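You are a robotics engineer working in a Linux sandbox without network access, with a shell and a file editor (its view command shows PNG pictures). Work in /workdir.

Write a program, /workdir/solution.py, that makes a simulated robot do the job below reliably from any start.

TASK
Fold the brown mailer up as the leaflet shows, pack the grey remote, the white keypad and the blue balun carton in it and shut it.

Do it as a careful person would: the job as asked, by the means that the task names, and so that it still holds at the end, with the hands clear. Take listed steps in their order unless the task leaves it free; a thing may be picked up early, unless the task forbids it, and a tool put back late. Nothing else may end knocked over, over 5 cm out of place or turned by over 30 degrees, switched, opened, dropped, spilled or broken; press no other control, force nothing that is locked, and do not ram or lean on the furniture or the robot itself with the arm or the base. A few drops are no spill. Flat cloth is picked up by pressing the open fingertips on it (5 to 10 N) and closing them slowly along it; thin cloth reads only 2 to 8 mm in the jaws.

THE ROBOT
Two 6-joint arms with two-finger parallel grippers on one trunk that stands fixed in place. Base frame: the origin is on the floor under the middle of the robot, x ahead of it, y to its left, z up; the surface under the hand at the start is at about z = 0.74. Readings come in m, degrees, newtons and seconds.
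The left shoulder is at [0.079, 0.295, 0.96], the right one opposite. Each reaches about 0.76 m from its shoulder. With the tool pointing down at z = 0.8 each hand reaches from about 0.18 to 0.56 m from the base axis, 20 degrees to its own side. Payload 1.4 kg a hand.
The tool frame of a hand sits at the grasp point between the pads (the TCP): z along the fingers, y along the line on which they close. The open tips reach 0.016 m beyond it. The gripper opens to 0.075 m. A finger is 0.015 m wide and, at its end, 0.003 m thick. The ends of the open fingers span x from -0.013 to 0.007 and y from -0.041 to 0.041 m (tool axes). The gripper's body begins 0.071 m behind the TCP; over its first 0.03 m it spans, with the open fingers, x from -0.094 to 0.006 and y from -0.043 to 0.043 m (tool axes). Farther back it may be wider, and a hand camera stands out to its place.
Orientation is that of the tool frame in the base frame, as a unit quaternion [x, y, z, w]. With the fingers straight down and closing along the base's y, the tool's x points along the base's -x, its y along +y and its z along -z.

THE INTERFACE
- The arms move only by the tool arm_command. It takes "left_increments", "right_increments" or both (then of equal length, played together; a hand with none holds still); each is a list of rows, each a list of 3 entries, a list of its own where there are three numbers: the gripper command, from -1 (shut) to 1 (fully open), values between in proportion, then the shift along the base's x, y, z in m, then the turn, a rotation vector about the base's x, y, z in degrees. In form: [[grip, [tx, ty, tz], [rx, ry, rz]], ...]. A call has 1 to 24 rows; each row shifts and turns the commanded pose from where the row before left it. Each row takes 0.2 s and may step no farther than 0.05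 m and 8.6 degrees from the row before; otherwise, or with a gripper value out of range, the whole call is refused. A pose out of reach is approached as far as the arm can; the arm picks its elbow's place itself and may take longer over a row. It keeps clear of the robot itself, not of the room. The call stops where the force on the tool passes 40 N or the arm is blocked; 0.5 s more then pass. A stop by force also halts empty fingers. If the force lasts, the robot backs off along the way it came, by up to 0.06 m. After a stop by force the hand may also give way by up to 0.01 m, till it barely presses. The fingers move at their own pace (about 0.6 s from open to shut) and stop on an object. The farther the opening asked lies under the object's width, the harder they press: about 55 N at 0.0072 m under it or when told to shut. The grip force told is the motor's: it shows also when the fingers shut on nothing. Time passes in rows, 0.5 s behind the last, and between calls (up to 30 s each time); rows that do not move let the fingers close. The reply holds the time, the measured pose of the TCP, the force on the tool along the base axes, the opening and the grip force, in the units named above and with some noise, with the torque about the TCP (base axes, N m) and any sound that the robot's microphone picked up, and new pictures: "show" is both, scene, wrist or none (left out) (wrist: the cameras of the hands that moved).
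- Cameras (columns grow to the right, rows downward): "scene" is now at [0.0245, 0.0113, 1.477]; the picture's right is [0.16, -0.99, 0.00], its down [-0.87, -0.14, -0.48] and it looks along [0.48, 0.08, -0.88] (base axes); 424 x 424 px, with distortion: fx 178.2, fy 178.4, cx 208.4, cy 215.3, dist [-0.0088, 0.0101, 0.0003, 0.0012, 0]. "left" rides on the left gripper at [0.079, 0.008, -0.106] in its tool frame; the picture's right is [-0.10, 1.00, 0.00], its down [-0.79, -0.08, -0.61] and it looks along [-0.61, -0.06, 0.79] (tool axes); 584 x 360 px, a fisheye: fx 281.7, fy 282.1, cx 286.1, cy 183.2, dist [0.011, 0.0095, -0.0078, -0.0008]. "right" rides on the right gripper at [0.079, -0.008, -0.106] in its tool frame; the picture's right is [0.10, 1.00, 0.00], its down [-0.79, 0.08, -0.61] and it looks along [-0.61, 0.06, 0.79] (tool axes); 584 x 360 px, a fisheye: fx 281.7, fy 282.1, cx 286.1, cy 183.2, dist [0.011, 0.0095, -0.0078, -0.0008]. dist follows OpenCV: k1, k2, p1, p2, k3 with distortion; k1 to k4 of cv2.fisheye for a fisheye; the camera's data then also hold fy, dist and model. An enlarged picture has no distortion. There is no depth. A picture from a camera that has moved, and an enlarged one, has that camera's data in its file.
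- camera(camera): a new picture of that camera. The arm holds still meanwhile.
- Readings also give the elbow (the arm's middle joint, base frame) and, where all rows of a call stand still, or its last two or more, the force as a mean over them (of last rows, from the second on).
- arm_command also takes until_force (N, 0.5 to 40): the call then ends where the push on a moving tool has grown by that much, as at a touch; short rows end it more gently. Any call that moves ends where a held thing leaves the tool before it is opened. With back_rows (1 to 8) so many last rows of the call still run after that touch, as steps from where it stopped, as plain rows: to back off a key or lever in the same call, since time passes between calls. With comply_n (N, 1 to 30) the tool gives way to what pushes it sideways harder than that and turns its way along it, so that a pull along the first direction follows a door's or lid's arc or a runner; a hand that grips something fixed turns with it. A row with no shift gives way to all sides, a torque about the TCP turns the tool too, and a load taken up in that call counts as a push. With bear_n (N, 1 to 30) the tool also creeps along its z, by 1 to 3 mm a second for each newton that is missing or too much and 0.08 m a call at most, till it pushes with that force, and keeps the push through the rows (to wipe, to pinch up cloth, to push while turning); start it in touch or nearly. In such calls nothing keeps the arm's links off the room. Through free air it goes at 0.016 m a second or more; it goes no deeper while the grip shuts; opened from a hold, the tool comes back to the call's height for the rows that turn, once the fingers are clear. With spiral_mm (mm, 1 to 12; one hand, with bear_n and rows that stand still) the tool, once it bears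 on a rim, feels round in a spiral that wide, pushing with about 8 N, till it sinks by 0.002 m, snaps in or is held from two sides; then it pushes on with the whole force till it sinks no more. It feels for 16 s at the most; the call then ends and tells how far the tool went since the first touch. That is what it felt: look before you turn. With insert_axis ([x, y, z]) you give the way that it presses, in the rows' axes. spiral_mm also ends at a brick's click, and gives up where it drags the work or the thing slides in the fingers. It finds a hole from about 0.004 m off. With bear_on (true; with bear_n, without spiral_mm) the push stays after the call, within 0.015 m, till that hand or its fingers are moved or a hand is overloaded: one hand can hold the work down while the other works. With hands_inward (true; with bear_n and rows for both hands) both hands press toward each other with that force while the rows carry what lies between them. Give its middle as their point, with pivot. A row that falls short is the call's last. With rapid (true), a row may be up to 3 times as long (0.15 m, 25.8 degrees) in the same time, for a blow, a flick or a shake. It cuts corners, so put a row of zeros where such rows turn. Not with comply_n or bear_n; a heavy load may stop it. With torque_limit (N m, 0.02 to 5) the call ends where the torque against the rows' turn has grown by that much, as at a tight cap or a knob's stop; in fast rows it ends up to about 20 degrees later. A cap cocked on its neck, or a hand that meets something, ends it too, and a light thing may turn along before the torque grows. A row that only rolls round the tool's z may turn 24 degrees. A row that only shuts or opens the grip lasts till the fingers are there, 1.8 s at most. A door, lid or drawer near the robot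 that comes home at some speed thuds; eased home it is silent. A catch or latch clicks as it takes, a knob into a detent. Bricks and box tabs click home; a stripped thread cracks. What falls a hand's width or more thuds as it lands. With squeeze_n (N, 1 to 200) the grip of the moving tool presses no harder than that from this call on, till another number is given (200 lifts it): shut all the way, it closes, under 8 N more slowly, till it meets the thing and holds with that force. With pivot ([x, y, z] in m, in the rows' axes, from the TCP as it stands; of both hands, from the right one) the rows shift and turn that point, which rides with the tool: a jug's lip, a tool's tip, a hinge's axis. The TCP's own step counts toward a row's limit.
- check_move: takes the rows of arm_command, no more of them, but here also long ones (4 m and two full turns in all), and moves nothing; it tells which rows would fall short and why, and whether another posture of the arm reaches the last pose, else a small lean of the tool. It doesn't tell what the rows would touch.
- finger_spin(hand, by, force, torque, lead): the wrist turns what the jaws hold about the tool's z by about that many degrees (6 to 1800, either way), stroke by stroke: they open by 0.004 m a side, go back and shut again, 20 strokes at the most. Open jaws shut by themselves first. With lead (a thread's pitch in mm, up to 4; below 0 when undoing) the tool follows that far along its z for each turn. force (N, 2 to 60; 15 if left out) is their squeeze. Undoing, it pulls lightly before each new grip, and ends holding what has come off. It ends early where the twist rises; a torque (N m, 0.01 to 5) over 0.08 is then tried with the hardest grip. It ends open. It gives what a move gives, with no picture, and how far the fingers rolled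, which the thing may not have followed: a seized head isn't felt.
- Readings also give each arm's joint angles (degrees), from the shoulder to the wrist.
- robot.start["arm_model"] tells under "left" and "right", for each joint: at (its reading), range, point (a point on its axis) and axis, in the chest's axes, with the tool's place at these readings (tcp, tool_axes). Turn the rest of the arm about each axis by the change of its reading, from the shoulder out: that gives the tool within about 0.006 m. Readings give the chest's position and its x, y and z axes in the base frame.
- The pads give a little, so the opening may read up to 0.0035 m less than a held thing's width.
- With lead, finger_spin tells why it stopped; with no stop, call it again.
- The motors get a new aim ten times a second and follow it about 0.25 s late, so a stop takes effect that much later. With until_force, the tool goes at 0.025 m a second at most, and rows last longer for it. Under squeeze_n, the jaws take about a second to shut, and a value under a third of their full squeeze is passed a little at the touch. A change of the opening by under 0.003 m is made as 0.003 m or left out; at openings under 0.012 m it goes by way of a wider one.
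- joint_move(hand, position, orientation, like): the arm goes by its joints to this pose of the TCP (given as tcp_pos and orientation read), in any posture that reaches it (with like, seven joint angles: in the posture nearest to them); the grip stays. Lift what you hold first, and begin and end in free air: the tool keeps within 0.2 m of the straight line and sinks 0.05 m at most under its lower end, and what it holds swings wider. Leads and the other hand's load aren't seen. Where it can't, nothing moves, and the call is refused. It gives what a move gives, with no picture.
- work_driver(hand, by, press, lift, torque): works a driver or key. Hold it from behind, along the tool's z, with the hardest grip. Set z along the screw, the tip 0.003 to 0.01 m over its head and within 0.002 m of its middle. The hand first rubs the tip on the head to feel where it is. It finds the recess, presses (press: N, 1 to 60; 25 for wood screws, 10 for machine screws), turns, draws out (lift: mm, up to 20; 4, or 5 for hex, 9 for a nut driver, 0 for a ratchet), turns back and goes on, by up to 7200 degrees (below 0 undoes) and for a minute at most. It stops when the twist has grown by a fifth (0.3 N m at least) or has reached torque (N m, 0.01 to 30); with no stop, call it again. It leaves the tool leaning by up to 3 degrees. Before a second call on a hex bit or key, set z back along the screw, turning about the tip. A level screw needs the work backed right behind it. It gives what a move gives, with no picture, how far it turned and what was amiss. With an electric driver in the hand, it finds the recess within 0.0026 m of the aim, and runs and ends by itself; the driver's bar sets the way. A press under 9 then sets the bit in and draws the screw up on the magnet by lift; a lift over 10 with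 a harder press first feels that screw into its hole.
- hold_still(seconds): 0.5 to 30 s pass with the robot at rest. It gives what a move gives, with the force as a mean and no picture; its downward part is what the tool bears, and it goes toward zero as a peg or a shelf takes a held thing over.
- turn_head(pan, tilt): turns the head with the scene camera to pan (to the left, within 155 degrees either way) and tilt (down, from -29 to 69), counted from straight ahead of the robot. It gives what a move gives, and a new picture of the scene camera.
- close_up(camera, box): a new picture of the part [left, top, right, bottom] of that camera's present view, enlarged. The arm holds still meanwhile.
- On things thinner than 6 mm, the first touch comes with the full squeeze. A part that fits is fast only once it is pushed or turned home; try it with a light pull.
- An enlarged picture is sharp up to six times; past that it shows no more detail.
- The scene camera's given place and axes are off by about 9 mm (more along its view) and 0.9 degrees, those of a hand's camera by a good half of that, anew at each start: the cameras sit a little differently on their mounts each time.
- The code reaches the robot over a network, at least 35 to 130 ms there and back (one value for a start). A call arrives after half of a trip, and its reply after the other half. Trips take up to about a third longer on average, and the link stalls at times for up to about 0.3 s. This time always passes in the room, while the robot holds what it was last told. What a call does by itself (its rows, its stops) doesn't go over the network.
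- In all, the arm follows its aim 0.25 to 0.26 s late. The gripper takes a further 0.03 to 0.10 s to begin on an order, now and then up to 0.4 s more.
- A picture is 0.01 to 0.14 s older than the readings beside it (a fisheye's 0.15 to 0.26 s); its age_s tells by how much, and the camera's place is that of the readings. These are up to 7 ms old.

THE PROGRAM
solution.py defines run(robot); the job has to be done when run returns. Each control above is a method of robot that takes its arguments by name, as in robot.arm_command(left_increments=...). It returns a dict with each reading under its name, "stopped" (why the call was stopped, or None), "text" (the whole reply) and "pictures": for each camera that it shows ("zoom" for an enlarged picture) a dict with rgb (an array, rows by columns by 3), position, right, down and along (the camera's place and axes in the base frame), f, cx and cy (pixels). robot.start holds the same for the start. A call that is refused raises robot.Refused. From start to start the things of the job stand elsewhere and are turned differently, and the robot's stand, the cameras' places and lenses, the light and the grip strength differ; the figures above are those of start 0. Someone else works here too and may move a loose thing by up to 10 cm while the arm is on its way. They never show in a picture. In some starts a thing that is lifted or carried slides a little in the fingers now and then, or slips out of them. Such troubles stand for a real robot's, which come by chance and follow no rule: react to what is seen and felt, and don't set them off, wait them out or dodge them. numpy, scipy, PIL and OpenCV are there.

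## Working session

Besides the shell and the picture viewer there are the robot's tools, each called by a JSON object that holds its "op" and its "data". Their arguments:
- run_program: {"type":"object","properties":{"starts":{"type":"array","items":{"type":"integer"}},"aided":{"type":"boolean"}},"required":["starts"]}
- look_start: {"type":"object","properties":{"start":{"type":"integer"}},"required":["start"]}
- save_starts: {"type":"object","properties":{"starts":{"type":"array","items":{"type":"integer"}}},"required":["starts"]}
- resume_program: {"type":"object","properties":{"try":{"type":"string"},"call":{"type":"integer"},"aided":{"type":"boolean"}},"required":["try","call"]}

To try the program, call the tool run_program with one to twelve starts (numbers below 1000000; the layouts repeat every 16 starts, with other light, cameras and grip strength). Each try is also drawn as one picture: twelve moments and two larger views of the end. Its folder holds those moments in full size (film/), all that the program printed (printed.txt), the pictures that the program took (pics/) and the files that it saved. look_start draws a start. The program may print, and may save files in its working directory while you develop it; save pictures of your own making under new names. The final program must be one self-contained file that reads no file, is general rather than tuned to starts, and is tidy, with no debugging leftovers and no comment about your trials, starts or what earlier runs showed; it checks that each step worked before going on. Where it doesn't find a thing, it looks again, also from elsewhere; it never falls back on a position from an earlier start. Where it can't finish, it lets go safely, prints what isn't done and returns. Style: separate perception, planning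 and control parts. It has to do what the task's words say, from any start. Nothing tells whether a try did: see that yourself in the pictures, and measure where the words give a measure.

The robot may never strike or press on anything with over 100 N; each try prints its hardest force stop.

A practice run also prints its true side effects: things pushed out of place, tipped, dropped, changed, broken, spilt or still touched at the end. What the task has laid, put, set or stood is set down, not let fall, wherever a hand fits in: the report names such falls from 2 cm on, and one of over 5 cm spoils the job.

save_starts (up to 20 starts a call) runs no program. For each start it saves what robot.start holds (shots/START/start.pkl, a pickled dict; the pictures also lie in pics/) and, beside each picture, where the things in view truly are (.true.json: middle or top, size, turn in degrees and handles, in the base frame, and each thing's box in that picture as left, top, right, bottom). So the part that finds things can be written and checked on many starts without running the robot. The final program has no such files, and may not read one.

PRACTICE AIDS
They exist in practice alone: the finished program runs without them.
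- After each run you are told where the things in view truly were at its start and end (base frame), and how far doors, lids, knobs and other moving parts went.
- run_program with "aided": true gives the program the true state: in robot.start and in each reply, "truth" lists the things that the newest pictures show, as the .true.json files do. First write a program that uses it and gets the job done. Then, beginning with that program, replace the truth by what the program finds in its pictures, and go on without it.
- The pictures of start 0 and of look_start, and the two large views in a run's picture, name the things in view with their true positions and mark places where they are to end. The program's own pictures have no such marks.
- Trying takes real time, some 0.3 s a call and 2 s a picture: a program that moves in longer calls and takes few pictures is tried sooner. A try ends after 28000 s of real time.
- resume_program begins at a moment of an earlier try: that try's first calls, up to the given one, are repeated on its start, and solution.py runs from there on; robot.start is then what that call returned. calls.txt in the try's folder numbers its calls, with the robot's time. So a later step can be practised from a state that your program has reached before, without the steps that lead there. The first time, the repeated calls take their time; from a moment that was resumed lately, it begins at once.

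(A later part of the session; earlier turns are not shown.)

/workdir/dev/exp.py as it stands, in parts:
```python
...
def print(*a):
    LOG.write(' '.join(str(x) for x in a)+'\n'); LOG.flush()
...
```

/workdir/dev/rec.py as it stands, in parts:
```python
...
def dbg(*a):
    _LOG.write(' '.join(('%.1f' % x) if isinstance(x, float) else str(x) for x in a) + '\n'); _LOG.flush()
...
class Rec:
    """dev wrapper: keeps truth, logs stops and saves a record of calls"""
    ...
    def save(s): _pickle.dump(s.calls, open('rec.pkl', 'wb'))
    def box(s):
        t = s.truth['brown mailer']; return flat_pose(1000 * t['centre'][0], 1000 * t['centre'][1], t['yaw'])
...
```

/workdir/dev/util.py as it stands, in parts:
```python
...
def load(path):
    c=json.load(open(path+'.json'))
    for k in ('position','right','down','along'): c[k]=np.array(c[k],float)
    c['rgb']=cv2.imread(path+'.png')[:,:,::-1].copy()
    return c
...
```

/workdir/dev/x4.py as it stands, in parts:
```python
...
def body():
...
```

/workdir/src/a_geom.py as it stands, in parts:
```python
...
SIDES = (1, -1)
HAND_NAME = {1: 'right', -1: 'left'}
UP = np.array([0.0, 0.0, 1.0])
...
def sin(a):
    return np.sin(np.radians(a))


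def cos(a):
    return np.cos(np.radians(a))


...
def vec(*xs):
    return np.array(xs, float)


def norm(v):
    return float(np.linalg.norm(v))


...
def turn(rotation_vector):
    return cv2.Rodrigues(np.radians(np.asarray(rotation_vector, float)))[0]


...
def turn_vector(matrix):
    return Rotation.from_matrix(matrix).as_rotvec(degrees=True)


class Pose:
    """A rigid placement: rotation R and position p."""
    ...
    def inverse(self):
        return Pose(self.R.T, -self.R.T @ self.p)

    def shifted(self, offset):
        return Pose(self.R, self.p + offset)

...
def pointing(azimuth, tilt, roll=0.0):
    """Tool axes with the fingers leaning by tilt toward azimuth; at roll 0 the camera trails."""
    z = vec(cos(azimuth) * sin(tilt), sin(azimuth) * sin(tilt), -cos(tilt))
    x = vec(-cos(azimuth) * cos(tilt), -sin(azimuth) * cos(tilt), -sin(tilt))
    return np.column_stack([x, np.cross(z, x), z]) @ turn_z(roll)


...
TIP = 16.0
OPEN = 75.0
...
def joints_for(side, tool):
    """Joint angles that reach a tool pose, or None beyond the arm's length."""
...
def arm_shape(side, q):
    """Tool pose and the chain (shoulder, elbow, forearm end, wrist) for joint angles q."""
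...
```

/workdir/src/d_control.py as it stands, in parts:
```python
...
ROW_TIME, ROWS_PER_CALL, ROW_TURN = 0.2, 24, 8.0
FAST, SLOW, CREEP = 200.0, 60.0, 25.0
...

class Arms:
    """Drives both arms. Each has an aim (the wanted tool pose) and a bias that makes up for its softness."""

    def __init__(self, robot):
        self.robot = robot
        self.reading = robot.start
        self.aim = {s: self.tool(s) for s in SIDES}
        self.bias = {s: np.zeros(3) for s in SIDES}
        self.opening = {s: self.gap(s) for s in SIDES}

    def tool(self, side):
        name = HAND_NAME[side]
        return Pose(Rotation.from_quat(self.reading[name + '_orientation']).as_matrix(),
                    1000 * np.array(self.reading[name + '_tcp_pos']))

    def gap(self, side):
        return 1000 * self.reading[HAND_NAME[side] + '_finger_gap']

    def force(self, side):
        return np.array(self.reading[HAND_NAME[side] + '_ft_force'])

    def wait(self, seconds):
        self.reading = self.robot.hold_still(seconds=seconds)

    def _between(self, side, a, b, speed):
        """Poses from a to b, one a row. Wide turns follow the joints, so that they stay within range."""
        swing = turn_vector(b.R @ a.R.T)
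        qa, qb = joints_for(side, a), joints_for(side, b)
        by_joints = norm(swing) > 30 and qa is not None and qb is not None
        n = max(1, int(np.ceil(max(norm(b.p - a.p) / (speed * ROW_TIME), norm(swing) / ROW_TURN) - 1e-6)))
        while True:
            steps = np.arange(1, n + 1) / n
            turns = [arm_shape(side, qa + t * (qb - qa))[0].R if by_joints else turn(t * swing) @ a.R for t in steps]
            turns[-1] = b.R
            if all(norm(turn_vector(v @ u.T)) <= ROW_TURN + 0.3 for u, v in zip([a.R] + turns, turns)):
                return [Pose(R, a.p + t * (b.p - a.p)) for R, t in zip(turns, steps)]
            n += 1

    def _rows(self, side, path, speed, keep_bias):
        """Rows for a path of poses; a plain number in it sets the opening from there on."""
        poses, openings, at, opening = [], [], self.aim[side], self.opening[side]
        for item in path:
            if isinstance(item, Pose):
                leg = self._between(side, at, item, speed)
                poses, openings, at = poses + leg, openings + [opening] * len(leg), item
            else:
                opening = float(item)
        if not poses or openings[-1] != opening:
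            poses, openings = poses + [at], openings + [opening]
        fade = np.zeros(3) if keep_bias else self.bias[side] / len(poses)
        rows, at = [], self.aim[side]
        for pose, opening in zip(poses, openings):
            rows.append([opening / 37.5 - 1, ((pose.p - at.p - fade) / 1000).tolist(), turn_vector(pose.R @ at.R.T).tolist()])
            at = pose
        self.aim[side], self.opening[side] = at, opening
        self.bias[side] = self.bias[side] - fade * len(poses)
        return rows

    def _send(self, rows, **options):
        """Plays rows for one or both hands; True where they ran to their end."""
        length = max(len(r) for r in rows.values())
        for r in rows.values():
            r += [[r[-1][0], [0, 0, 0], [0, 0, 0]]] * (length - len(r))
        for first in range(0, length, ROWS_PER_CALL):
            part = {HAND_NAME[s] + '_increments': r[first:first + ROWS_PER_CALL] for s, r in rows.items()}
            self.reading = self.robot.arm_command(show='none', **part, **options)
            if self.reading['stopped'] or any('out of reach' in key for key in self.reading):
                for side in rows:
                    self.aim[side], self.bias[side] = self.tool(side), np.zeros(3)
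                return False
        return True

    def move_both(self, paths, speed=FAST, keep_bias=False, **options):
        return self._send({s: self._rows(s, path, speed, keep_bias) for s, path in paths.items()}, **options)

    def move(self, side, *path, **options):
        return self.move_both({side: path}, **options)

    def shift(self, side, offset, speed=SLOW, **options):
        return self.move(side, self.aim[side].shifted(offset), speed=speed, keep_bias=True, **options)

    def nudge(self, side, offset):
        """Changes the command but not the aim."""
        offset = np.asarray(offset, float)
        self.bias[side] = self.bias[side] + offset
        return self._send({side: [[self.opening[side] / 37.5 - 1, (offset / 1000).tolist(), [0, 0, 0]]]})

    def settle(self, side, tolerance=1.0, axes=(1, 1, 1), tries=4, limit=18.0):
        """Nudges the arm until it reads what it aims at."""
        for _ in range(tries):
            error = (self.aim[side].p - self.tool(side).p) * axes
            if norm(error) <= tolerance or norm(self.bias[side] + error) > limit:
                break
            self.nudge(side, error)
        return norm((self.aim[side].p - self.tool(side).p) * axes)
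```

View /workdir/start0/pics/000_scene.png

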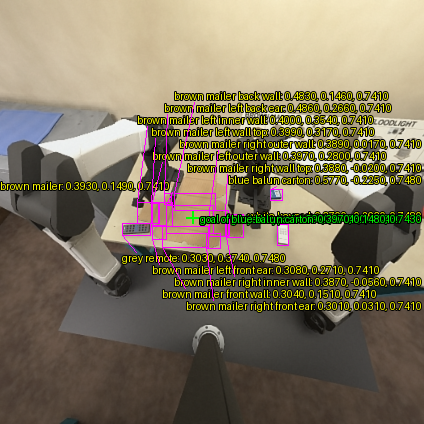

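```bash
cd /workdir; cat dev/model0.py; cat dev/off.py; cat dev/mont.py; cat dev/util.py; ls pics runs; python3 -c "
import json
d=json.load(open('shots/0/pics/000_scene.true.json'))
for t in (d if isinstance(d,list) else d.get('things',d)): print(t)
" | cut -c1-420
```

```text
import cv2
def mirror(pts): return [(-x,y) for x,y in pts][::-1]
def sym(half): return half+mirror(half)
def make_panels():
    notch=[(11*np.cos(a),-123+11*np.sin(a)) for a in np.radians([90,60,30,0])]
    corner=[(62.3+20*np.cos(a),293.8-20+20*np.sin(a)) for a in np.radians([0,22,45,68,90])]
    P={'base':(None,None,None,sym([(98.3,-56.5),(98.3,56.5)])),
       'front':('base',(0,-56.5),(-1,0),sym(notch+[(94.8,-123),(94.8,-56.5)])[:-1]),
       'back':('base',(0,56.5),(1,0),sym([(94.8,56.5),(94.8,123.4)])),
       'lid':('back',(0,123.4),(1,0),sym([(87.1,123.4),(87.1,232.8)])),
       'tuck':('lid',(0,232.8),(1,0),sym([(82.3,232.8)]+corner))}
    right={'fear':('front',94.8,[(94.8,-121),(121,-120),(146.5,-107),(146.5,-63),(143,-59.5),(94.8,-59.5)]),
       'bear':('back',94.8,[(94.8,59.5),(143,59.5),(146.5,63),(146.5,107),(121,120),(94.8,121)]),
       'wing':('lid',87.1,[(87.1,126.5),(100,128.5),(113,135.5),(128,151),(144.5,174),(144.5,208),(87.1,227)]),
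       'outer':('base',98.3,[(98.3,-57.5),(165.3,-57.5),(165.3,57.5),(98.3,57.5)]),
       'top':('outer',165.3,[(165.3,-53.6),(172.2,-53.6),(172.2,53.6),(165.3,53.6)]),
       'inner':('top',172.2,[(172.2,-53.6),(237,-50.7),(237,50.7),(172.2,53.6)])}
    for n,(par,x,pts) in right.items():
        sided=par in right
        P[n+'R']=(par+'R'*sided,(x,0),(0,-1),pts)
        P[n+'L']=(par+'L'*sided,(-x,0),(0,1),mirror(pts))
    return {n:(par,None if h is None else np.array([*h,0])/1000,None if a is None else np.array([*a,0.]),np.array(pts)/1000) for n,(par,h,a,pts) in P.items()}
PANELS=make_panels()
def frames(ang,R=np.eye(3),t=np.zeros(3)):
    F={'base':(R,np.array(t,float))}
    for n,(par,h,a,_) in PANELS.items():
        if par:
            Q=rv(a*ang.get(n,0)); Rp,tp=F[par]
            F[n]=(Rp@Q,tp+Rp@(h-Q@h))
    return F
def draw(c,F,scale=2):
    im=cv2.resize(c['rgb'],None,fx=scale,fy=scale,interpolation=cv2.INTER_CUBIC)[:,:,::-1].copy()
    for n,(R,t) in F.items():
        pts=PANELS[n][3]; s=np.sign((c['position']-t)@R[:,2])*0.0015
        Q=np.vstack([np.linspace(a,b,8) for a,b in zip(pts,np.roll(pts,-1,0))])
        X=np.c_[Q,np.full(len(Q),s)]@R.T+t
        uv=(project(c,X)+0.5)*scale-0.5
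        cv2.polylines(im,[np.round(uv*8).astype(np.int32)],True,(255,0,0),1,cv2.LINE_AA,3)
    return im
"""offline planning helpers (mailer frame, mm)"""
import numpy as np, cv2, pickle
from scipy.spatial.transform import Rotation as Rot
from scipy.spatial import cKDTree
np.set_printoptions(precision=1,suppress=True,linewidth=200)
exec(open('/workdir/dev/lib0.py').read().split('class Bot')[0].replace('precision=4','precision=1'))
exec(open('/workdir/dev/model0.py').read())
def sd(a): return np.sin(np.radians(a))
def cd(a): return np.cos(np.radians(a))
LIM=np.array([[-148,173],[-88,118],[2,175],[-88,88],[2,178],[-118,118.]])
def ik(h,p,R):
    s=1 if h=='right' else -1
    W=p-0.1664*R[:,2]-0.044*R[:,0]; S=np.array([0.06,-0.3*s,0.96]); d=W-S
    psi=np.arctan2(d[1],d[0]); er=np.array([np.cos(psi),np.sin(psi),0]); et=np.array([-er[1],er[0],0]); z=R[:,2]
    phi=np.arctan2(z@er,z[2])%(2*np.pi)
    link=er*np.sin(phi)+np.array([0,0,np.cos(phi)]); J4=W-0.0737*link
    r=(J4-S)@er-0.02; hh=(J4-S)[2]; D=np.hypot(r,hh); a,b=0.264,0.2523
    c=(D*D-a*a-b*b)/(2*a*b)
    if c>1: return None,None
    e=np.arccos(max(c,-1)); q2=np.arctan2(r,hh)-np.arctan2(b*np.sin(e),a+b*np.cos(e)); q3=e+np.radians(13.76)
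    x0=np.cross(et,link)
    q6=np.arctan2(np.cross(x0,R[:,0])@z,x0@R[:,0])
    q=np.degrees([s*psi,q2,q3,phi-q2-q3,np.pi/2-s*np.arcsin(z@et),s*q6])
    E=S+er*(0.02+a*np.sin(q2))+[0,0,a*np.cos(q2)]
    return q,dict(W=W,J4=J4,E=E,S=S,x0=x0,et=et)
def margin(q): return -99 if q is None else np.minimum(q-LIM[:,0],LIM[:,1]-q).min()
def grip_pts(gap):
    P=[];L=[]
    for z in np.r_[16:-73:-4]:
        xl=np.interp(-z,[-16,40,57,72],[-6,-55,-95,-95]); th=np.interp(-z,[-16,0,20,40,60,72],[2,5,10,17,24.5,27])
        for x in np.linspace(xl,6,max(3,int((6-xl)/5))):
            for s in (-1,1):
                for y in (0,th): P.append((x,s*(gap/2+y),z)); L.append('tip' if z>-10 else 'finger')
    for x in np.linspace(-95,6,15):
        for y in np.linspace(-43,43,13):
            for z in (-72,-87): P.append((x,y,z)); L.append('rail')
    for a in range(0,360,20):
        for z in range(-90,-150,-10): P.append((-45+30*cd(a),30*sd(a),z)); L.append('motor')
    for x in range(-15,75,8):
        for y in (-12,12):
            for z in (-118,-132): P.append((x,y,z)); L.append('camarm')
    for x in (65,82,100):
        for y in (-25,0,25):
            for z in (-100,-120,-140): P.append((x,y,z)); L.append('cam')
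    return np.array(P,float)/1000,np.array(L)
SPH=Rot.random(120,random_state=0).apply([0,0,1])
def arm_pts(h,p,R,gap):
    q,J=ik(h,p,R); P,L=grip_pts(gap); P=P@R.T+p
    if q is not None:
        ex=[J['W']+0.042*SPH,J['W']-0.035*J['x0']+0.035*SPH,J['J4']+0.045*SPH]+[J['J4']+(J['E']-J['J4'])*t+0.04*SPH for t in np.linspace(0.15,1,7)]
        P=np.vstack([P]+ex); L=np.r_[L,['wrist']*360,['fore']*840]
    return q,P,L
def panel_pts(ang,R,t):
    out={}
    for n,(Rp,tp) in frames(ang,R,t).items():
        pts=PANELS[n][3]; lo,hi=pts.min(0),pts.max(0)
        g=np.array([(x,y) for x in np.arange(lo[0],hi[0],0.004) for y in np.arange(lo[1],hi[1],0.004) if cv2.pointPolygonTest((pts*1000).astype(np.float32),(x*1000,y*1000),False)>=0]) if n not in _C else None
        if g is not None: _C[n]=np.vstack([g]+[np.linspace(a,b,int(np.linalg.norm(b-a)/0.003)+2) for a,b in zip(pts,np.roll(pts,-1,0))])
        out[n]=np.c_[_C[n],np.zeros(len(_C[n]))]@Rp.T+tp
    return out
_C={}
class Sc:
    def __init__(s,x=0.41,y=0,yaw=-90): s.R=Rz(yaw); s.t=np.array([x,y,0.74])
    def pose(s,X,R,tip=(0,0,16)):
        R=s.R@R; return s.t+s.R@np.array(X)/1000-R@np.array(tip)/1000,R
    def check(s,ang,hands,lim=12,tag=''):
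        """hands: {h:(X,R,gap[,tip])}"""
        PP=panel_pts(ang,s.R,s.t+[0,0,0.0015]); cl={}; txt=tag
        for h,v in hands.items():
            p,R=s.pose(v[0],v[1],*v[3:]); q,P,L=arm_pts(h,p,R,v[2]); cl[h]=(P,L)
            txt+=f' | {h[0]} '+('UNREACH' if q is None else 'q'+str(np.round(q).astype(int))+(' LIMIT' if margin(q)<3 else ''))
            for part in dict.fromkeys(L):
                Q=P[L==part]; T=cKDTree(Q)
                zz=(Q[:,2].min()-0.74)*1000
                if zz<lim and part not in('tip',) and (part!='finger' or zz<4): txt+=f' {part}/table:{zz:.0f}'
                for n,X in PP.items():
                    d=T.query(X,distance_upper_bound=0.03)[0].min()*1000-1.5
                    if d<(lim if part not in('tip','finger') else 5): txt+=f' {part}/{n}:{d:.0f}'
        if len(cl)==2:
            d,i=cKDTree(cl['left'][0]).query(cl['right'][0]); k=d.argmin()
            txt+=f" | arms {d[k]*1000:.0f} ({cl['left'][1][i[k]]},{cl['right'][1][k]})"
        print(txt)
def aim(az,tilt,roll):
    """fingers point toward azimuth az (mailer frame, deg from +x), tilt from straight down; roll 0: camera on the lower side"""
    z=np.array([cd(az)*sd(tilt),sd(az)*sd(tilt),-cd(tilt)]); x=np.array([-cd(az)*cd(tilt),-sd(az)*cd(tilt),-sd(tilt)])
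    return tool(z,x)@Rz(roll)
import sys,cv2,numpy as np,glob
# usage: mont.py run cols scale ids...
run=sys.argv[1]
d=sorted(glob.glob('/workdir/runs/*'))[-1] if run=='last' else glob.glob(f'/workdir/runs/{int(run):03d}_*')[0]
cols=int(sys.argv[2]); sc=float(sys.argv[3]); ids=sys.argv[4:]
fs=[]
if not ids or ids[0].startswith('+'):
    lo=int(ids[0][1:]) if ids else 1
    fs=[f for f in sorted(glob.glob(d+'/pics/*.png')) if int(f.split('/')[-1].split('_')[0])>=lo and (len(ids)<2 or any(k in f for k in ids[1:]))]
else:
    for i in ids:
        fs+=sorted(glob.glob(d+(f'/pics/{int(i):03d}_*.png' if i.isdigit() else '/'+i)))
ims=[]
for f in fs:
    im=cv2.imread(f); im=cv2.resize(im,None,fx=sc,fy=sc,interpolation=cv2.INTER_AREA if sc<1 else cv2.INTER_CUBIC)
    cv2.putText(im,f.split('/')[-1][:-4],(4,16),0,0.5,(0,0,255),1); ims.append(im)
H=max(i.shape[0] for i in ims);W=max(i.shape[1] for i in ims)
M=np.zeros((H*((len(ims)+cols-1)//cols),W*min(cols,len(ims)),3),np.uint8)
for k,im in enumerate(ims): M[k//cols*H:k//cols*H+im.shape[0],k%cols*W:k%cols*W+im.shape[1]]=im
cv2.imwrite('/workdir/pics/m.png',M); print(d,len(ims),M.shape)
import numpy as np, cv2, json
def load(path):
    c=json.load(open(path+'.json'))
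    for k in ('position','right','down','along'): c[k]=np.array(c[k],float)
    c['rgb']=cv2.imread(path+'.png')[:,:,::-1].copy()
    return c
def project(c,X):
    d=np.asarray(X,float)-c['position']
    x=d@c['right'];y=d@c['down'];z=d@c['along']
    fy=c.get('fy',c['f'])
    if c.get('model')=='fisheye':
        r=np.hypot(x,y)+1e-12; th=np.arctan2(r,z); k=c['dist']; t2=th*th
        td=th*(1+t2*(k[0]+t2*(k[1]+t2*(k[2]+t2*k[3]))))
        a=x/r*td;b=y/r*td
    else:
        a=x/z;b=y/z
        if c.get('model')=='radial':
            k1,k2,p1,p2,k3=c['dist'];r2=a*a+b*b;g=1+r2*(k1+r2*(k2+r2*k3))
            a,b=a*g+2*p1*a*b+p2*(r2+2*a*a),b*g+p1*(r2+2*b*b)+2*p2*a*b
    return np.stack([c['cx']+c['f']*a,c['cy']+fy*b],-1)
def ortho(c,centre,yaw,z,xr,yr,res):
    xs=np.arange(xr[0],xr[1],res);ys=np.arange(yr[1],yr[0],-res)
    U,V=np.meshgrid(xs,ys);a=np.radians(yaw)
    X=np.stack([centre[0]+U*np.cos(a)-V*np.sin(a),centre[1]+U*np.sin(a)+V*np.cos(a),np.full_like(U,z)],-1)
    p=project(c,X).astype(np.float32)
    return cv2.remap(c['rgb'],p[...,0],p[...,1],cv2.INTER_CUBIC)
pics:
m.png
m2.png
ortho.png

runs:
002_start1
003_start0
004_start0
005_start0
006_start0
007_start5
008_start5
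009_start5
010_start9
011_start9
012_start5
013_start9
014_start5
015_start5
016_start5
017_start5
018_start9
019_start9
020_start9
021_start5
021_start9
022_start9
023_start5
024_start5
025_start5
026_start5
027_start5
{'name': 'brown mailer', 'centre': [0.393, 0.149, 0.741], 'size': [0.196, 0.113, 0.003], 'yaw': -92.0, 'tilt': 0, 'foot_top_z': [0.74, 0.743], 'box': [166, 205, 213, 233]}
{'name': 'grey remote', 'centre': [0.303, 0.374, 0.748], 'size': [0.042, 0.118, 0.016], 'yaw': -168.0, 'tilt': 0, 'foot_top_z': [0.74, 0.756], 'box': [122, 223, 150, 235]}
{'name': 'brown mailer inside', 'top': [0.397, 0.148, 0.743], 'size': [0.152, 0.086], 'yaw': -92.0}
{'name': 'white keypad', 'centre': [0.37, -0.263, 0.748], 'size': [0.042, 0.088, 0.016], 'yaw': -90.0, 'tilt': 0, 'foot_top_z': [0.74, 0.756], 'box': [277, 224, 288, 245]}
{'name': 'blue balun carton', 'centre': [0.577, -0.225, 0.748], 'size': [0.05, 0.076, 0.016], 'yaw': 12.0, 'tilt': 0, 'foot_top_z': [0.74, 0.756], 'box': [270, 189, 282, 200]}
{'name': 'brown mailer left front ear', 'centre': [0.308, 0.271, 0.741], 'handles': [[0.313, 0.291, 0.741]], 'moves': 'turns', 'axis': [1.0, -0.03, 0.0], 'pivot': [0.306, 0.246, 0.741], 'now': -0.0, 'shut_open': [90.0, 0.0], 'box': [152, 225, 166, 239]}
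{'name': 'brown mailer right inner wall', 'centre': [0.387, -0.056, 0.741], 'handles': [[0.386, -0.082, 0.741]], 'moves': 'turns', 'axis': [-1.0, 0.03, 0.0], 'pivot': [0.388, -0.023, 0.741], 'now': 0.0, 'shut_open': [90.0, 0.0], 'box': [226, 214, 243, 237]}
{'name': 'brown mailer front wall', 'centre': [0.304, 0.151, 0.741], 'moves': 'turns', 'axis': [0.03, 1.0, 0.0], 'pivot': [0.337, 0.15, 0.741], 'now': 0.0, 'shut_open': [90.0, 0.0], 'box': [162, 226, 208, 247]}
{'name': 'brown mailer right wall top', 'centre': [0.388, -0.02, 0.741], 'moves': 'turns', 'axis': [-1.0, 0.03, 0.0], 'pivot': [0.388, -0.017, 0.741], 'now': 0.0, 'shut_open': [90.0, 0.0], 'box': [225, 214, 229, 235]}
{'name': 'brown mailer left outer wall', 'centre': [0.397, 0.28, 0.741], 'moves': 'turns', 'axis': [1.0, -0.03, 0.0], 'pivot': [0.396, 0.247, 0.741], 'now': -0.0, 'shut_open': [90.0, 0.0], 'box': [152, 202, 172, 226]}
{'name': 'brown mailer right front ear', 'centre': [0.301, 0.031, 0.741], 'handles': [[0.304, 0.012, 0.741]], 'moves': 'turns', 'axis': [-1.0, 0.03, 0.0], 'pivot': [0.3, 0.057, 0.741], 'now': -0.0, 'shut_open': [90.0, 0.0], 'box': [206, 233, 220, 248]}
{'name': 'brown mailer right outer wall', 'centre': [0.389, 0.017, 0.741], 'moves': 'turns', 'axis': [-1.0, 0.03, 0.0], 'pivot': [0.39, 0.05, 0.741], 'now': -0.0, 'shut_open': [90.0, 0.0], 'box': [209, 210, 228, 236]}
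{'name': 'brown mailer left wall top', 'centre': [0.399, 0.317, 0.741], 'moves': 'turns', 'axis': [1.0, -0.03, 0.0], 'pivot': [0.399, 0.314, 0.741], 'now': 0.0, 'shut_open': [90.0, 0.0], 'box': [151, 203, 159, 223]}
{'name': 'brown mailer left inner wall', 'centre': [0.4, 0.354, 0.741], 'handles': [[0.401, 0.379, 0.741]], 'moves': 'turns', 'axis': [1.0, -0.03, 0.0], 'pivot': [0.399, 0.321, 0.741], 'now': 0.0, 'shut_open': [90.0, 0.0], 'box': [137, 202, 158, 223]}
{'name': 'brown mailer left back ear', 'centre': [0.486, 0.266, 0.741], 'handles': [[0.482, 0.285, 0.741]], 'moves': 'turns', 'axis': [1.0, -0.03, 0.0], 'pivot': [0.487, 0.241, 0.741], 'now': 0.0, 'shut_open': [90.0, 0.0], 'box': [164, 193, 171, 204]}
{'name': 'brown mailer back wall', 'centre': [0.483, 0.146, 0.741], 'moves': 'turns', 'axis': [-0.03, -1.0, 0.0], 'pivot': [0.45, 0.147, 0.741], 'now': -0.0, 'shut_open': [90.0, 0.0], 'box': [174, 193, 215, 210]}
```

```bash
cd /workdir; ls runs/002_start1 runs/002_start1/pics runs/003_start0/pics runs/015_start5/pics | head -80; cat runs/015_start5/printed.txt | head -50; cat dev/x4.py; cat runs/027_start5/log.txt | grep -v NOTE | tail -30
```

```text
runs/002_start1:
pics

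runs/002_start1/pics:
000_left.json
000_left.png
000_right.json
000_right.png
000_scene.json
000_scene.png

runs/003_start0/pics:
000_left.json
000_left.png
000_right.json
000_right.png
000_scene.json
000_scene.png
001_scene.json
001_scene.png
002_scene.json
002_scene.png
003_zoom.json
003_zoom.png
004_zoom.json
004_zoom.png

runs/015_start5/pics:
067_zoom.json
067_zoom.png
069_scene.json
069_scene.png
092_zoom.json
092_zoom.png
098_zoom.json
098_zoom.png
104_zoom.json
104_zoom.png
109_zoom.json
109_zoom.png
import re
def body():
    A.move_both({1:[Pose(A.aim[1].R,(330,-330,930))],-1:[Pose(A.aim[-1].R,(300,400,930))]})
    def probe(T0,T1):
        rows=[];at_=A.aim[1]
        for T in [Pose(T0.R,A.aim[1].p),T0]+[Pose(T0.R,T0.p+(T1.p-T0.p)*k/20) for k in range(1,21)]:
            rows.append([0,((T.p-at_.p)/1000).tolist(),turn_vector(T.R@at_.R.T).tolist()]); at_=T
        t=r.check_move(right_increments=rows)['text']; m=re.search(r'\(row (\d+): ([^;]*);',t)
        return ('%d %s'%(T0.p[0]+(T1.p-T0.p)[0]*(int(m.group(1))-2)/20,'B' if 'body' in m.group(2) else m.group(2)[:14])) if m else '-'
    for name,R in (('cam back',pointing(0,0,0)),('cam right',pointing(90,0,0)),('cam back tilt30',pointing(0,30,0)),('cam back side40',pointing(90,40,90))):
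        for z in (756,850):
            dbg(name,z,[(y,probe(Pose(R,(400,y,z)),Pose(R,(160,y,z)))) for y in (0,-80,-160,-240,-320,-400)])
    press(-1,(-30,0),pointing(0,0,0),40)
    B=r.box(); R=pointing(180,0,90); tip=(0,0,TIP)
    A.move(1,0,at(B,(247,0,100),R),at(B,(247,0,20),R)); touch(1)
    for k in range(8):
        A.shift(1,B.R@vec(-6,0,0),speed=20,bear_n=2); A.wait(1); dbg(k,'tip',B.inverse()(A.tool(1)(tip)),'box',B.inverse()(r.box().p)[:2],'F',B.R.T@A.force(1),'holder',B.inverse()(A.tool(-1)(tip)),B.R.T@A.force(-1))
    A.wait(10); dbg(B.inverse()(r.box().p)[:2])
    release(1,30); release(-1,30)
cam back 756 [(0, '160 B'), (-80, '160 B'), (-160, '160 B'), (-240, '196 B'), (-320, '196 B'), (-400, '172 B')]
cam back 850 [(0, '160 B'), (-80, '160 B'), (-160, '160 B'), (-240, '196 B'), (-320, '220 B'), (-400, '160 B')]
cam right 756 [(0, '220 B'), (-80, '220 B'), (-160, '220 B'), (-240, '220 B'), (-320, '220 B'), (-400, '220 B')]
cam right 850 [(0, '196 B'), (-80, '196 B'), (-160, '196 B'), (-240, '196 B'), (-320, '196 B'), (-400, '196 B')]
cam back tilt30 756 [(0, '304 B'), (-80, '304 B'), (-160, '304 B'), (-240, '304 B'), (-320, '304 B'), (-400, '304 B')]
cam back tilt30 850 [(0, '172 B'), (-80, '172 B'), (-160, '172 B'), (-240, '232 B'), (-320, '244 B'), (-400, '172 B')]
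cam back side40 756 [(0, '256 B'), (-80, '256 B'), (-160, '256 B'), (-240, '256 B'), (-320, '256 B'), (-400, '160 B')]
cam back side40 850 [(0, '160 B'), (-80, '160 B'), (-160, '184 B'), (-240, '220 B'), (-320, '160 B'), (-400, '160 B')]
pressed 1 tip [-29.5  -1.2   1.1] err [-3.   5.5 11.8] rot [ 1.7  1.2 -0. ] F [ 2.9  2.6 20.2]
 #55 t14  | box 373 -6 -83.0 
0 tip [243.3  -4.2  -1.2] box [0. 0.] F [ 2.3 -3.1  3.8] holder [-28.9  -0.3   3.5] [-0.5  0.5  3.5]
1 tip [241.9  -4.4  -1.2] box [0. 0.] F [ 3.3 -2.2  6.7] holder [-28.9  -0.3   3.5] [ 0.1 -0.1  4.3]
2 tip [238.8  -4.6  -1.1] box [0. 0.] F [ 3.5 -0.2  4.3] holder [-28.9  -0.3   3.5] [-0.4 -0.2  4.6]
3 tip [233.9  -4.3  -1. ] box [0. 0.] F [ 4.1 -4.7  4. ] holder [-29.   -0.4   3.5] [-0.4  0.1  4.1]
4 tip [229.6  -4.4  -1.3] box [-4.1 -0.5] F [ 5.2 -4.8  5.3] holder [-29.8  -0.9   3.6] [-1.2 -0.8  4.5]
5 tip [223.9  -4.4  -1.3] box [-10.    0.2] F [ 5.1 -0.1  6.3] holder [-30.5  -1.1   3.6] [-0.4 -0.6  4.1]
6 tip [218.5  -5.   -1.4] box [-15.1  -0.2] F [ 5.7 -1.2  5.9] holder [-31.   -1.3   3.6] [-0.3 -0.9  3.7]
7 tip [211.1  -4.9  -1.3] box [-22.1   0.7] F [ 4.6 -0.8  6. ] holder [-31.6  -1.4   3.6] [-0.7 -0.8  2.9]
[-22.1   0.7]
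```

```bash
cd /workdir; grep -h -i "body" runs/02[1-6]*/log.txt | cut -c1-260 | head; python3 - <<'E'
import re
s=open('src/d_control.py').read()
i=s.index('class Arms:')
s=s[:i]+'''class Arms:
    """Drives both arms. Free moves start from the measured pose, so the sag of the soft joints does not add up."""

    def __init__(self, robot):
        self.robot = robot
        self.reading = robot.start
        self.aim = {s: self.tool(s) for s in SIDES}
        self.opening = {s: self.gap(s) for s in SIDES}

    def tool(self, side):
        name = HAND_NAME[side]
        return Pose(Rotation.from_quat(self.reading[name + '_orientation']).as_matrix(),
                    1000 * np.array(self.reading[name + '_tcp_pos']))

    def gap(self, side):
        return 1000 * self.reading[HAND_NAME[side] + '_finger_gap']

    def force(self, side):
        return np.array(self.reading[HAND_NAME[side] + '_ft_force'])

    def wait(self, seconds):
        self.reading = self.robot.hold_still(seconds=seconds)

    def _between(self, side, a, b, speed):
        """Poses from a to b, one a row. Wide turns follow the joints, so that they stay within range."""
        swing = turn_vector(b.R @ a.R.T)
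        qa, qb = joints_for(side, a), joints_for(side, b)
        by_joints = norm(swing) > 30 and qa is not None and qb is not None
        n = max(1, int(np.ceil(max(norm(b.p - a.p) / (speed * ROW_TIME), norm(swing) / ROW_TURN) - 1e-6)))
        while True:
            steps = np.arange(1, n + 1) / n
            turns = [arm_shape(side, qa + t * (qb - qa))[0].R if by_joints else turn(t * swing) @ a.R for t in steps]
            turns[-1] = b.R
            if all(norm(turn_vector(v @ u.T)) <= ROW_TURN + 0.3 for u, v in zip([a.R] + turns, turns)):
                return [Pose(R, a.p + t * (b.p - a.p)) for R, t in zip(turns, steps)]
            n += 1

    def _rows(self, side, path, speed):
        """Rows for a path of poses; a plain number in it sets the opening from there on."""
        poses, openings, at, opening = [], [], self.aim[side], self.opening[side]
        for item in path:
            if isinstance(item, Pose):
                leg = self._between(side, at, item, speed)
                poses, openings, at = poses + leg, openings + [opening] * len(leg), item
            else:
                opening = float(item)
        if not poses or openings[-1] != opening:
            poses, openings = poses + [at], openings + [opening]
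        rows, at = [], self.aim[side]
        for pose, opening in zip(poses, openings):
            rows.append([2 * opening / OPEN - 1, ((pose.p - at.p) / 1000).tolist(), turn_vector(pose.R @ at.R.T).tolist()])
            at = pose
        self.aim[side], self.opening[side] = at, opening
        return rows

    def follow_both(self, paths, speed=SLOW, **options):
        """Goes on from the last aim, which keeps a preload. True where the paths ran to their end."""
        rows = {s: self._rows(s, path, speed) for s, path in paths.items()}
        length = max(len(r) for r in rows.values())
        for r in rows.values():
            r += [[r[-1][0], [0, 0, 0], [0, 0, 0]]] * (length - len(r))
        for first in range(0, length, ROWS_PER_CALL):
            part = {HAND_NAME[s] + '_increments': r[first:first + ROWS_PER_CALL] for s, r in rows.items()}
            self.reading = self.robot.arm_command(show='none', **part, **options)
            if self.reading['stopped'] or any('out of reach' in key for key in self.reading):
                for side in rows:
                    self.aim[side] = self.tool(side)
                return False
        return True

    def follow(self, side, *path, **options):
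        return self.follow_both({side: path}, **options)

    def shift(self, side, offset, **options):
        return self.follow(side, self.aim[side].shifted(offset), **options)

    def move_both(self, paths, speed=FAST, **options):
        for side in paths:
            self.aim[side] = self.tool(side)
        return self.follow_both(paths, speed, **options)

    def move(self, side, *path, **options):
        return self.move_both({side: path}, **options)

    def settle(self, side, tolerance=1.5, tries=3):
        """Corrects a free hand until it reads what it aims at."""
        goal = self.aim[side]
        for _ in range(tries):
            if norm(goal.p - self.tool(side).p) > tolerance:
                self.move(side, goal)
        self.aim[side] = goal

    def touch(self, side, depth, force=6):
        """Lowers the hand until it meets something."""
        return not self.shift(side, -UP * depth, speed=CREEP, until_force=force)

    def bear(self, side, force):
        """Presses along the fingers and keeps pressing while the other hand works."""
        self.follow(side, *[self.aim[side]] * 6, bear_n=force, bear_on=True)
'''
open('src/d_control.py','w').write(s)
E
cat > dev/xh.py <<'E'
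def at(B,X,R,tip=(0,0,TIP)): return B@Pose(R,np.array(X,float)-R@np.array(tip,float))
def rep(s,tag,tip=(0,0,TIP)):
    T=A.tool(s); B=r.box(); dbg(tag,'tip',B.inverse()(T(tip)),'err',B.R.T@(T.p-A.aim[s].p),'rot',B.R.T@turn_vector(T.R@A.aim[s].R.T),'F',B.R.T@A.force(s),'oF',B.R.T@A.force(-s))
def run(robot):
    global r,A
    r=Rec(robot); A=Arms(r)
    try: body()
    finally: r.save()
def park(*sides): A.move_both({s:[Pose(pointing(0,0,0),(300,-330*s,930))] for s in sides or SIDES})
def hold(s,X,R=None,gap=40,F=22,over=110):
    B=r.box(); R=pointing(90,0,0) if R is None else R
    A.move(s,gap,at(B,(X[0],X[1],over),R),at(B,(X[0],X[1],25),R)); A.settle(s,3,tries=1)
    A.touch(s,45); A.bear(s,F); rep(s,'hold')
def release(s,up=100): A.shift(s,UP*up,speed=FAST)
def lift_edge(s,X,az,roll,r0,to=45,tilt=15,F=4,gap=40,verbose=True):
    B=r.box(); R=pointing(az,tilt,roll); d=vec(cos(az),sin(az),0); tip=(0,-np.sign(R[:,1]@d)*gap/2,TIP); tip=(0,np.sign(R[:,1]@d)*gap/2,TIP); X=vec(*X,0)
    A.move(s,gap,at(B,X-12*d+UP*100,R,tip),at(B,X-12*d+UP*22,R,tip)); A.settle(s,1.5,tries=2)
    A.touch(s,32); rep(s,'touch',tip)
E
git -C /workdir status 2>/dev/null | head -1; sed -n 1,40p runs/014_start5/log.txt | cut -c1-200; cat dev/e6.py | head -60
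```

```text
  NOTE 13 right hand out of reach, approached as far as the arm can : row 4 (row 4: the arm would meet the robot's body; short by 0.002 m and 0.0 degrees)
[228.9   1.6  26.5]
   {'right inner wall': 6.6, 'right wall top': 6.9, 'right outer wall': 3.7} [0.373, -0.007, 0.741] -83.0 0
[221.3   2.   41.8] [ 1.1 -5.4 -0.9]
   {'right inner wall': 13.8, 'right wall top': 14.0, 'right outer wall': 3.7} [0.373, -0.007, 0.741] -83.0 0
[208.7   2.1  53.4] [ 2.3 -4.1 -1.1]
   {'right inner wall': 21.2, 'right wall top': 27.5} [0.373, -0.007, 0.741] -83.0 0
[190.    2.1  66.4] [ 1.8 -3.4 -0.9]
   {'right inner wall': 22.3, 'right wall top': 44.8} [0.373, -0.007, 0.741] -83.0 0
[166.6   1.5  74.4] [ 0.7 -0.2 -3.7]
   {'right inner wall': 5.6, 'right wall top': 18.7} [0.373, -0.007, 0.741] -83.0 0
[151.1   2.6  79.1] [ 0.3 -0.3 -2.8]
   {'right inner wall': 5.6, 'right wall top': 18.7} [0.373, -0.007, 0.741] -83.0 0
[135.2   1.7  81.9] [-2.9 -1.2 -1.3]
   {'right inner wall': 5.6, 'right wall top': 18.7} [0.373, -0.007, 0.741] -83.0 0
   {'right inner wall': 5.6, 'right wall top': 18.7} [0.373, -0.007, 0.741] -83.0 0
   {'right inner wall': 5.6, 'right wall top': 18.7} [0.373, -0.007, 0.741] -83.0 0
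def G(gap): return gap/37.5-1
def run(robot):
    b=Bot(robot); B=Box(b)
    b.head(-15,62); h='left'; X=-35
    b.go(right=[([0.3,-0.42,0.97],DOWN)])
    def Rt(a): return B.T([0,-sd(a),-cd(a)],[-1,0,0])
    R=Rt(-3); print(R[:,1]@B.R[:,1])
    s=np.sign(R[:,1]@B.R[:,1])
    A=lambda gap:(0,s*gap/2,16)
    b.go(left=[B.at((X,-55,70),R,A(75),1),B.at((X,-55,14),R,A(75))],wait=2); print(B.loc(b,h,A(75)))
    b.go(left=[B.at((X,-55,-15),R,A(75))],v=0.005,until_force=5); print(B.loc(b,h,A(75)),B.loc(b,h,A(-75)),b.force(h))
    z0=B.loc(b,h,A(75))[2]
    b.go(left=[B.at((X,-55,z0-6),R,A(75))],v=0.005,show='wrist'); print(B.loc(b,h,A(75)),B.loc(b,h,A(-75)),b.force(h))
    b.go(left=[B.at((X,-55,z0-6),R,A(62),G(62))],wait=3,show='wrist'); print(B.loc(b,h,A(62)),B.loc(b,h,A(-62)),b.force(h),b.last['left_finger_gap'],b.last['left_finger_force']); b.angles()
    for a in (5,15,30,45,60):
        b.go(left=[B.at((X,-55,z0-6),Rt(a),A(62))],w=3,show='wrist' if a in(15,60) else 'none'); print(a,B.loc(b,h,A(62)),B.loc(b,h,A(-62)),b.force(h),b.last['left_finger_gap'],b.last['left_finger_force']); b.angles()
    b.go(left=[B.at((X,-55,z0-6),Rt(60),A(75),1)],wait=2); b.angles()
    b.go(left=[B.at((X,-20,z0+30),Rt(60),A(75),1),B.at((X,-20,z0+100),Rt(0),A(75),1)],show='wrist'); b.angles()
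    b.take(robot.hold_still(seconds=5)); b.angles()
    b.zoom(B.P(0,-60,20),40)
```

```bash
cd /workdir; python3 - <<'E'
import json
for k in range(16):
    d=json.load(open(f'shots/{k}/pics/000_scene.true.json'))
    T={t['name']:t for t in d}
    print(k,' '.join('%s(%d,%d,%d)'%(n.split()[1][:3],T[n]['centre'][0]*1000,T[n]['centre'][1]*1000,T[n]['yaw']) if n in T else '-' for n in ('brown mailer','grey remote','white keypad','blue balun carton')), [n for n in T if not n.startswith('brown') and n not in('grey remote','white keypad','blue balun carton')])
E
cat dev/t2.py | head -30
```

```text
exec(open('/workdir/dev/off.py').read()); exec(open('/workdir/dev/util.py').read())
ims=[]
for k in range(16):
    c=load(f'/workdir/shots/{k}/pics/000_scene')
    res=0.0035
    im=ortho(c,(0,0),-90,0.74,(-0.7,0.7),(0.08,1.0),res)[:,:,::-1].copy()
    def px(p): return (int((-p[1]+0.7)/res),int((1.0-p[0])/res))
    T={t['name']:t for t in json.load(open(f'/workdir/shots/{k}/pics/000_scene.true.json'))['things']}
    m=T['brown mailer']
    for n,(R,t) in frames({},Rz(m['yaw']),m['centre']).items():
        X=np.c_[PANELS[n][3],np.zeros(len(PANELS[n][3]))]@R.T+t
        cv2.polylines(im,[np.array([px(p) for p in X])],True,(255,0,0),1)
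    for n,t in T.items():
        if 'mailer' not in n and 'centre' in t:
            X=np.array([[1,1,0],[1,-1,0],[-1,-1,0],[-1,1,0]])*np.array(t['size'])/2@Rz(t['yaw']).T+t['centre']
            cv2.polylines(im,[np.array([px(p) for p in X])],True,(0,0,255),1)
    for x in (0.2,0.4,0.6,0.8): cv2.line(im,px((x,0.7)),px((x,0.65)),(0,255,0),1); cv2.drawMarker(im,px((x,0)),(0,255,0),0,5)
    cv2.putText(im,str(k),(5,15),0,0.5,(0,0,255),1)
    ims.append(im)
cv2.imwrite('/workdir/pics/m.png',np.vstack([np.hstack(ims[i:i+4]) for i in range(0,16,4)]))Traceback (most recent call last):
  File "<stdin>", line 4, in <module>
TypeError: string indices must be integers, not 'str'
```

```bash
cd /workdir; python3 - <<'E'
import json
for k in range(16):
    d=json.load(open(f'shots/{k}/pics/000_scene.true.json'))['things']
    T={t['name']:t for t in d}
    print(k,' '.join('%s(%d,%d,%d)'%(n.split()[1][:3],T[n]['centre'][0]*1000,T[n]['centre'][1]*1000,T[n]['yaw']) if n in T else '-' for n in ('brown mailer','grey remote','white keypad','blue balun carton')), [n for n in T if not n.startswith('brown') and n not in('grey remote','white keypad','blue balun carton')])
E
python3 dev/t2.py
```

```text
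0 mai(393,149,-92) rem(303,374,-168) key(370,-263,-90) bal(577,-225,12) []
1 mai(361,-109,-80) rem(474,228,-175) key(280,-478,-37) bal(466,-414,144) []
2 mai(438,25,-75) rem(662,315,131) key(466,-296,-92) bal(656,-146,-147) []
3 mai(476,-51,18) rem(395,393,-116) key(499,-242,-148) bal(383,-350,-160) ['emitter', 'ribbed block']
4 mai(292,28,-104) rem(452,370,15) key(344,-412,-164) bal(361,-259,-52) []
5 mai(373,-6,-83) rem(339,347,-123) key(512,-228,-46) bal(475,-409,-29) []
6 mai(486,5,62) rem(340,325,15) key(478,-392,78) bal(274,-84,-14) []
7 mai(397,-35,-78) rem(336,267,94) key(355,-294,-115) bal(345,-478,-129) []
8 mai(404,-56,-81) rem(433,285,-63) key(310,-368,151) bal(486,-356,136) []
9 mai(437,-94,-85) rem(500,227,-177) key(515,-496,6) bal(408,-389,160) []
10 mai(315,-104,-94) rem(359,242,15) key(281,-383,90) bal(497,-367,-113) []
11 mai(484,-174,16) rem(518,251,-117) key(528,-367,67) bal(518,-538,6) []
12 mai(489,-120,29) rem(414,235,-96) key(508,-349,-72) bal(380,-364,105) []
13 mai(365,71,-107) rem(529,445,85) key(533,-254,-65) bal(399,-394,171) []
14 mai(529,-120,36) rem(474,283,41) key(390,-372,155) bal(635,-468,179) ['emitter', 'ribbed block']
15 mai(391,-139,-63) rem(368,186,131) key(377,-414,75) bal(575,-298,-132) []
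```

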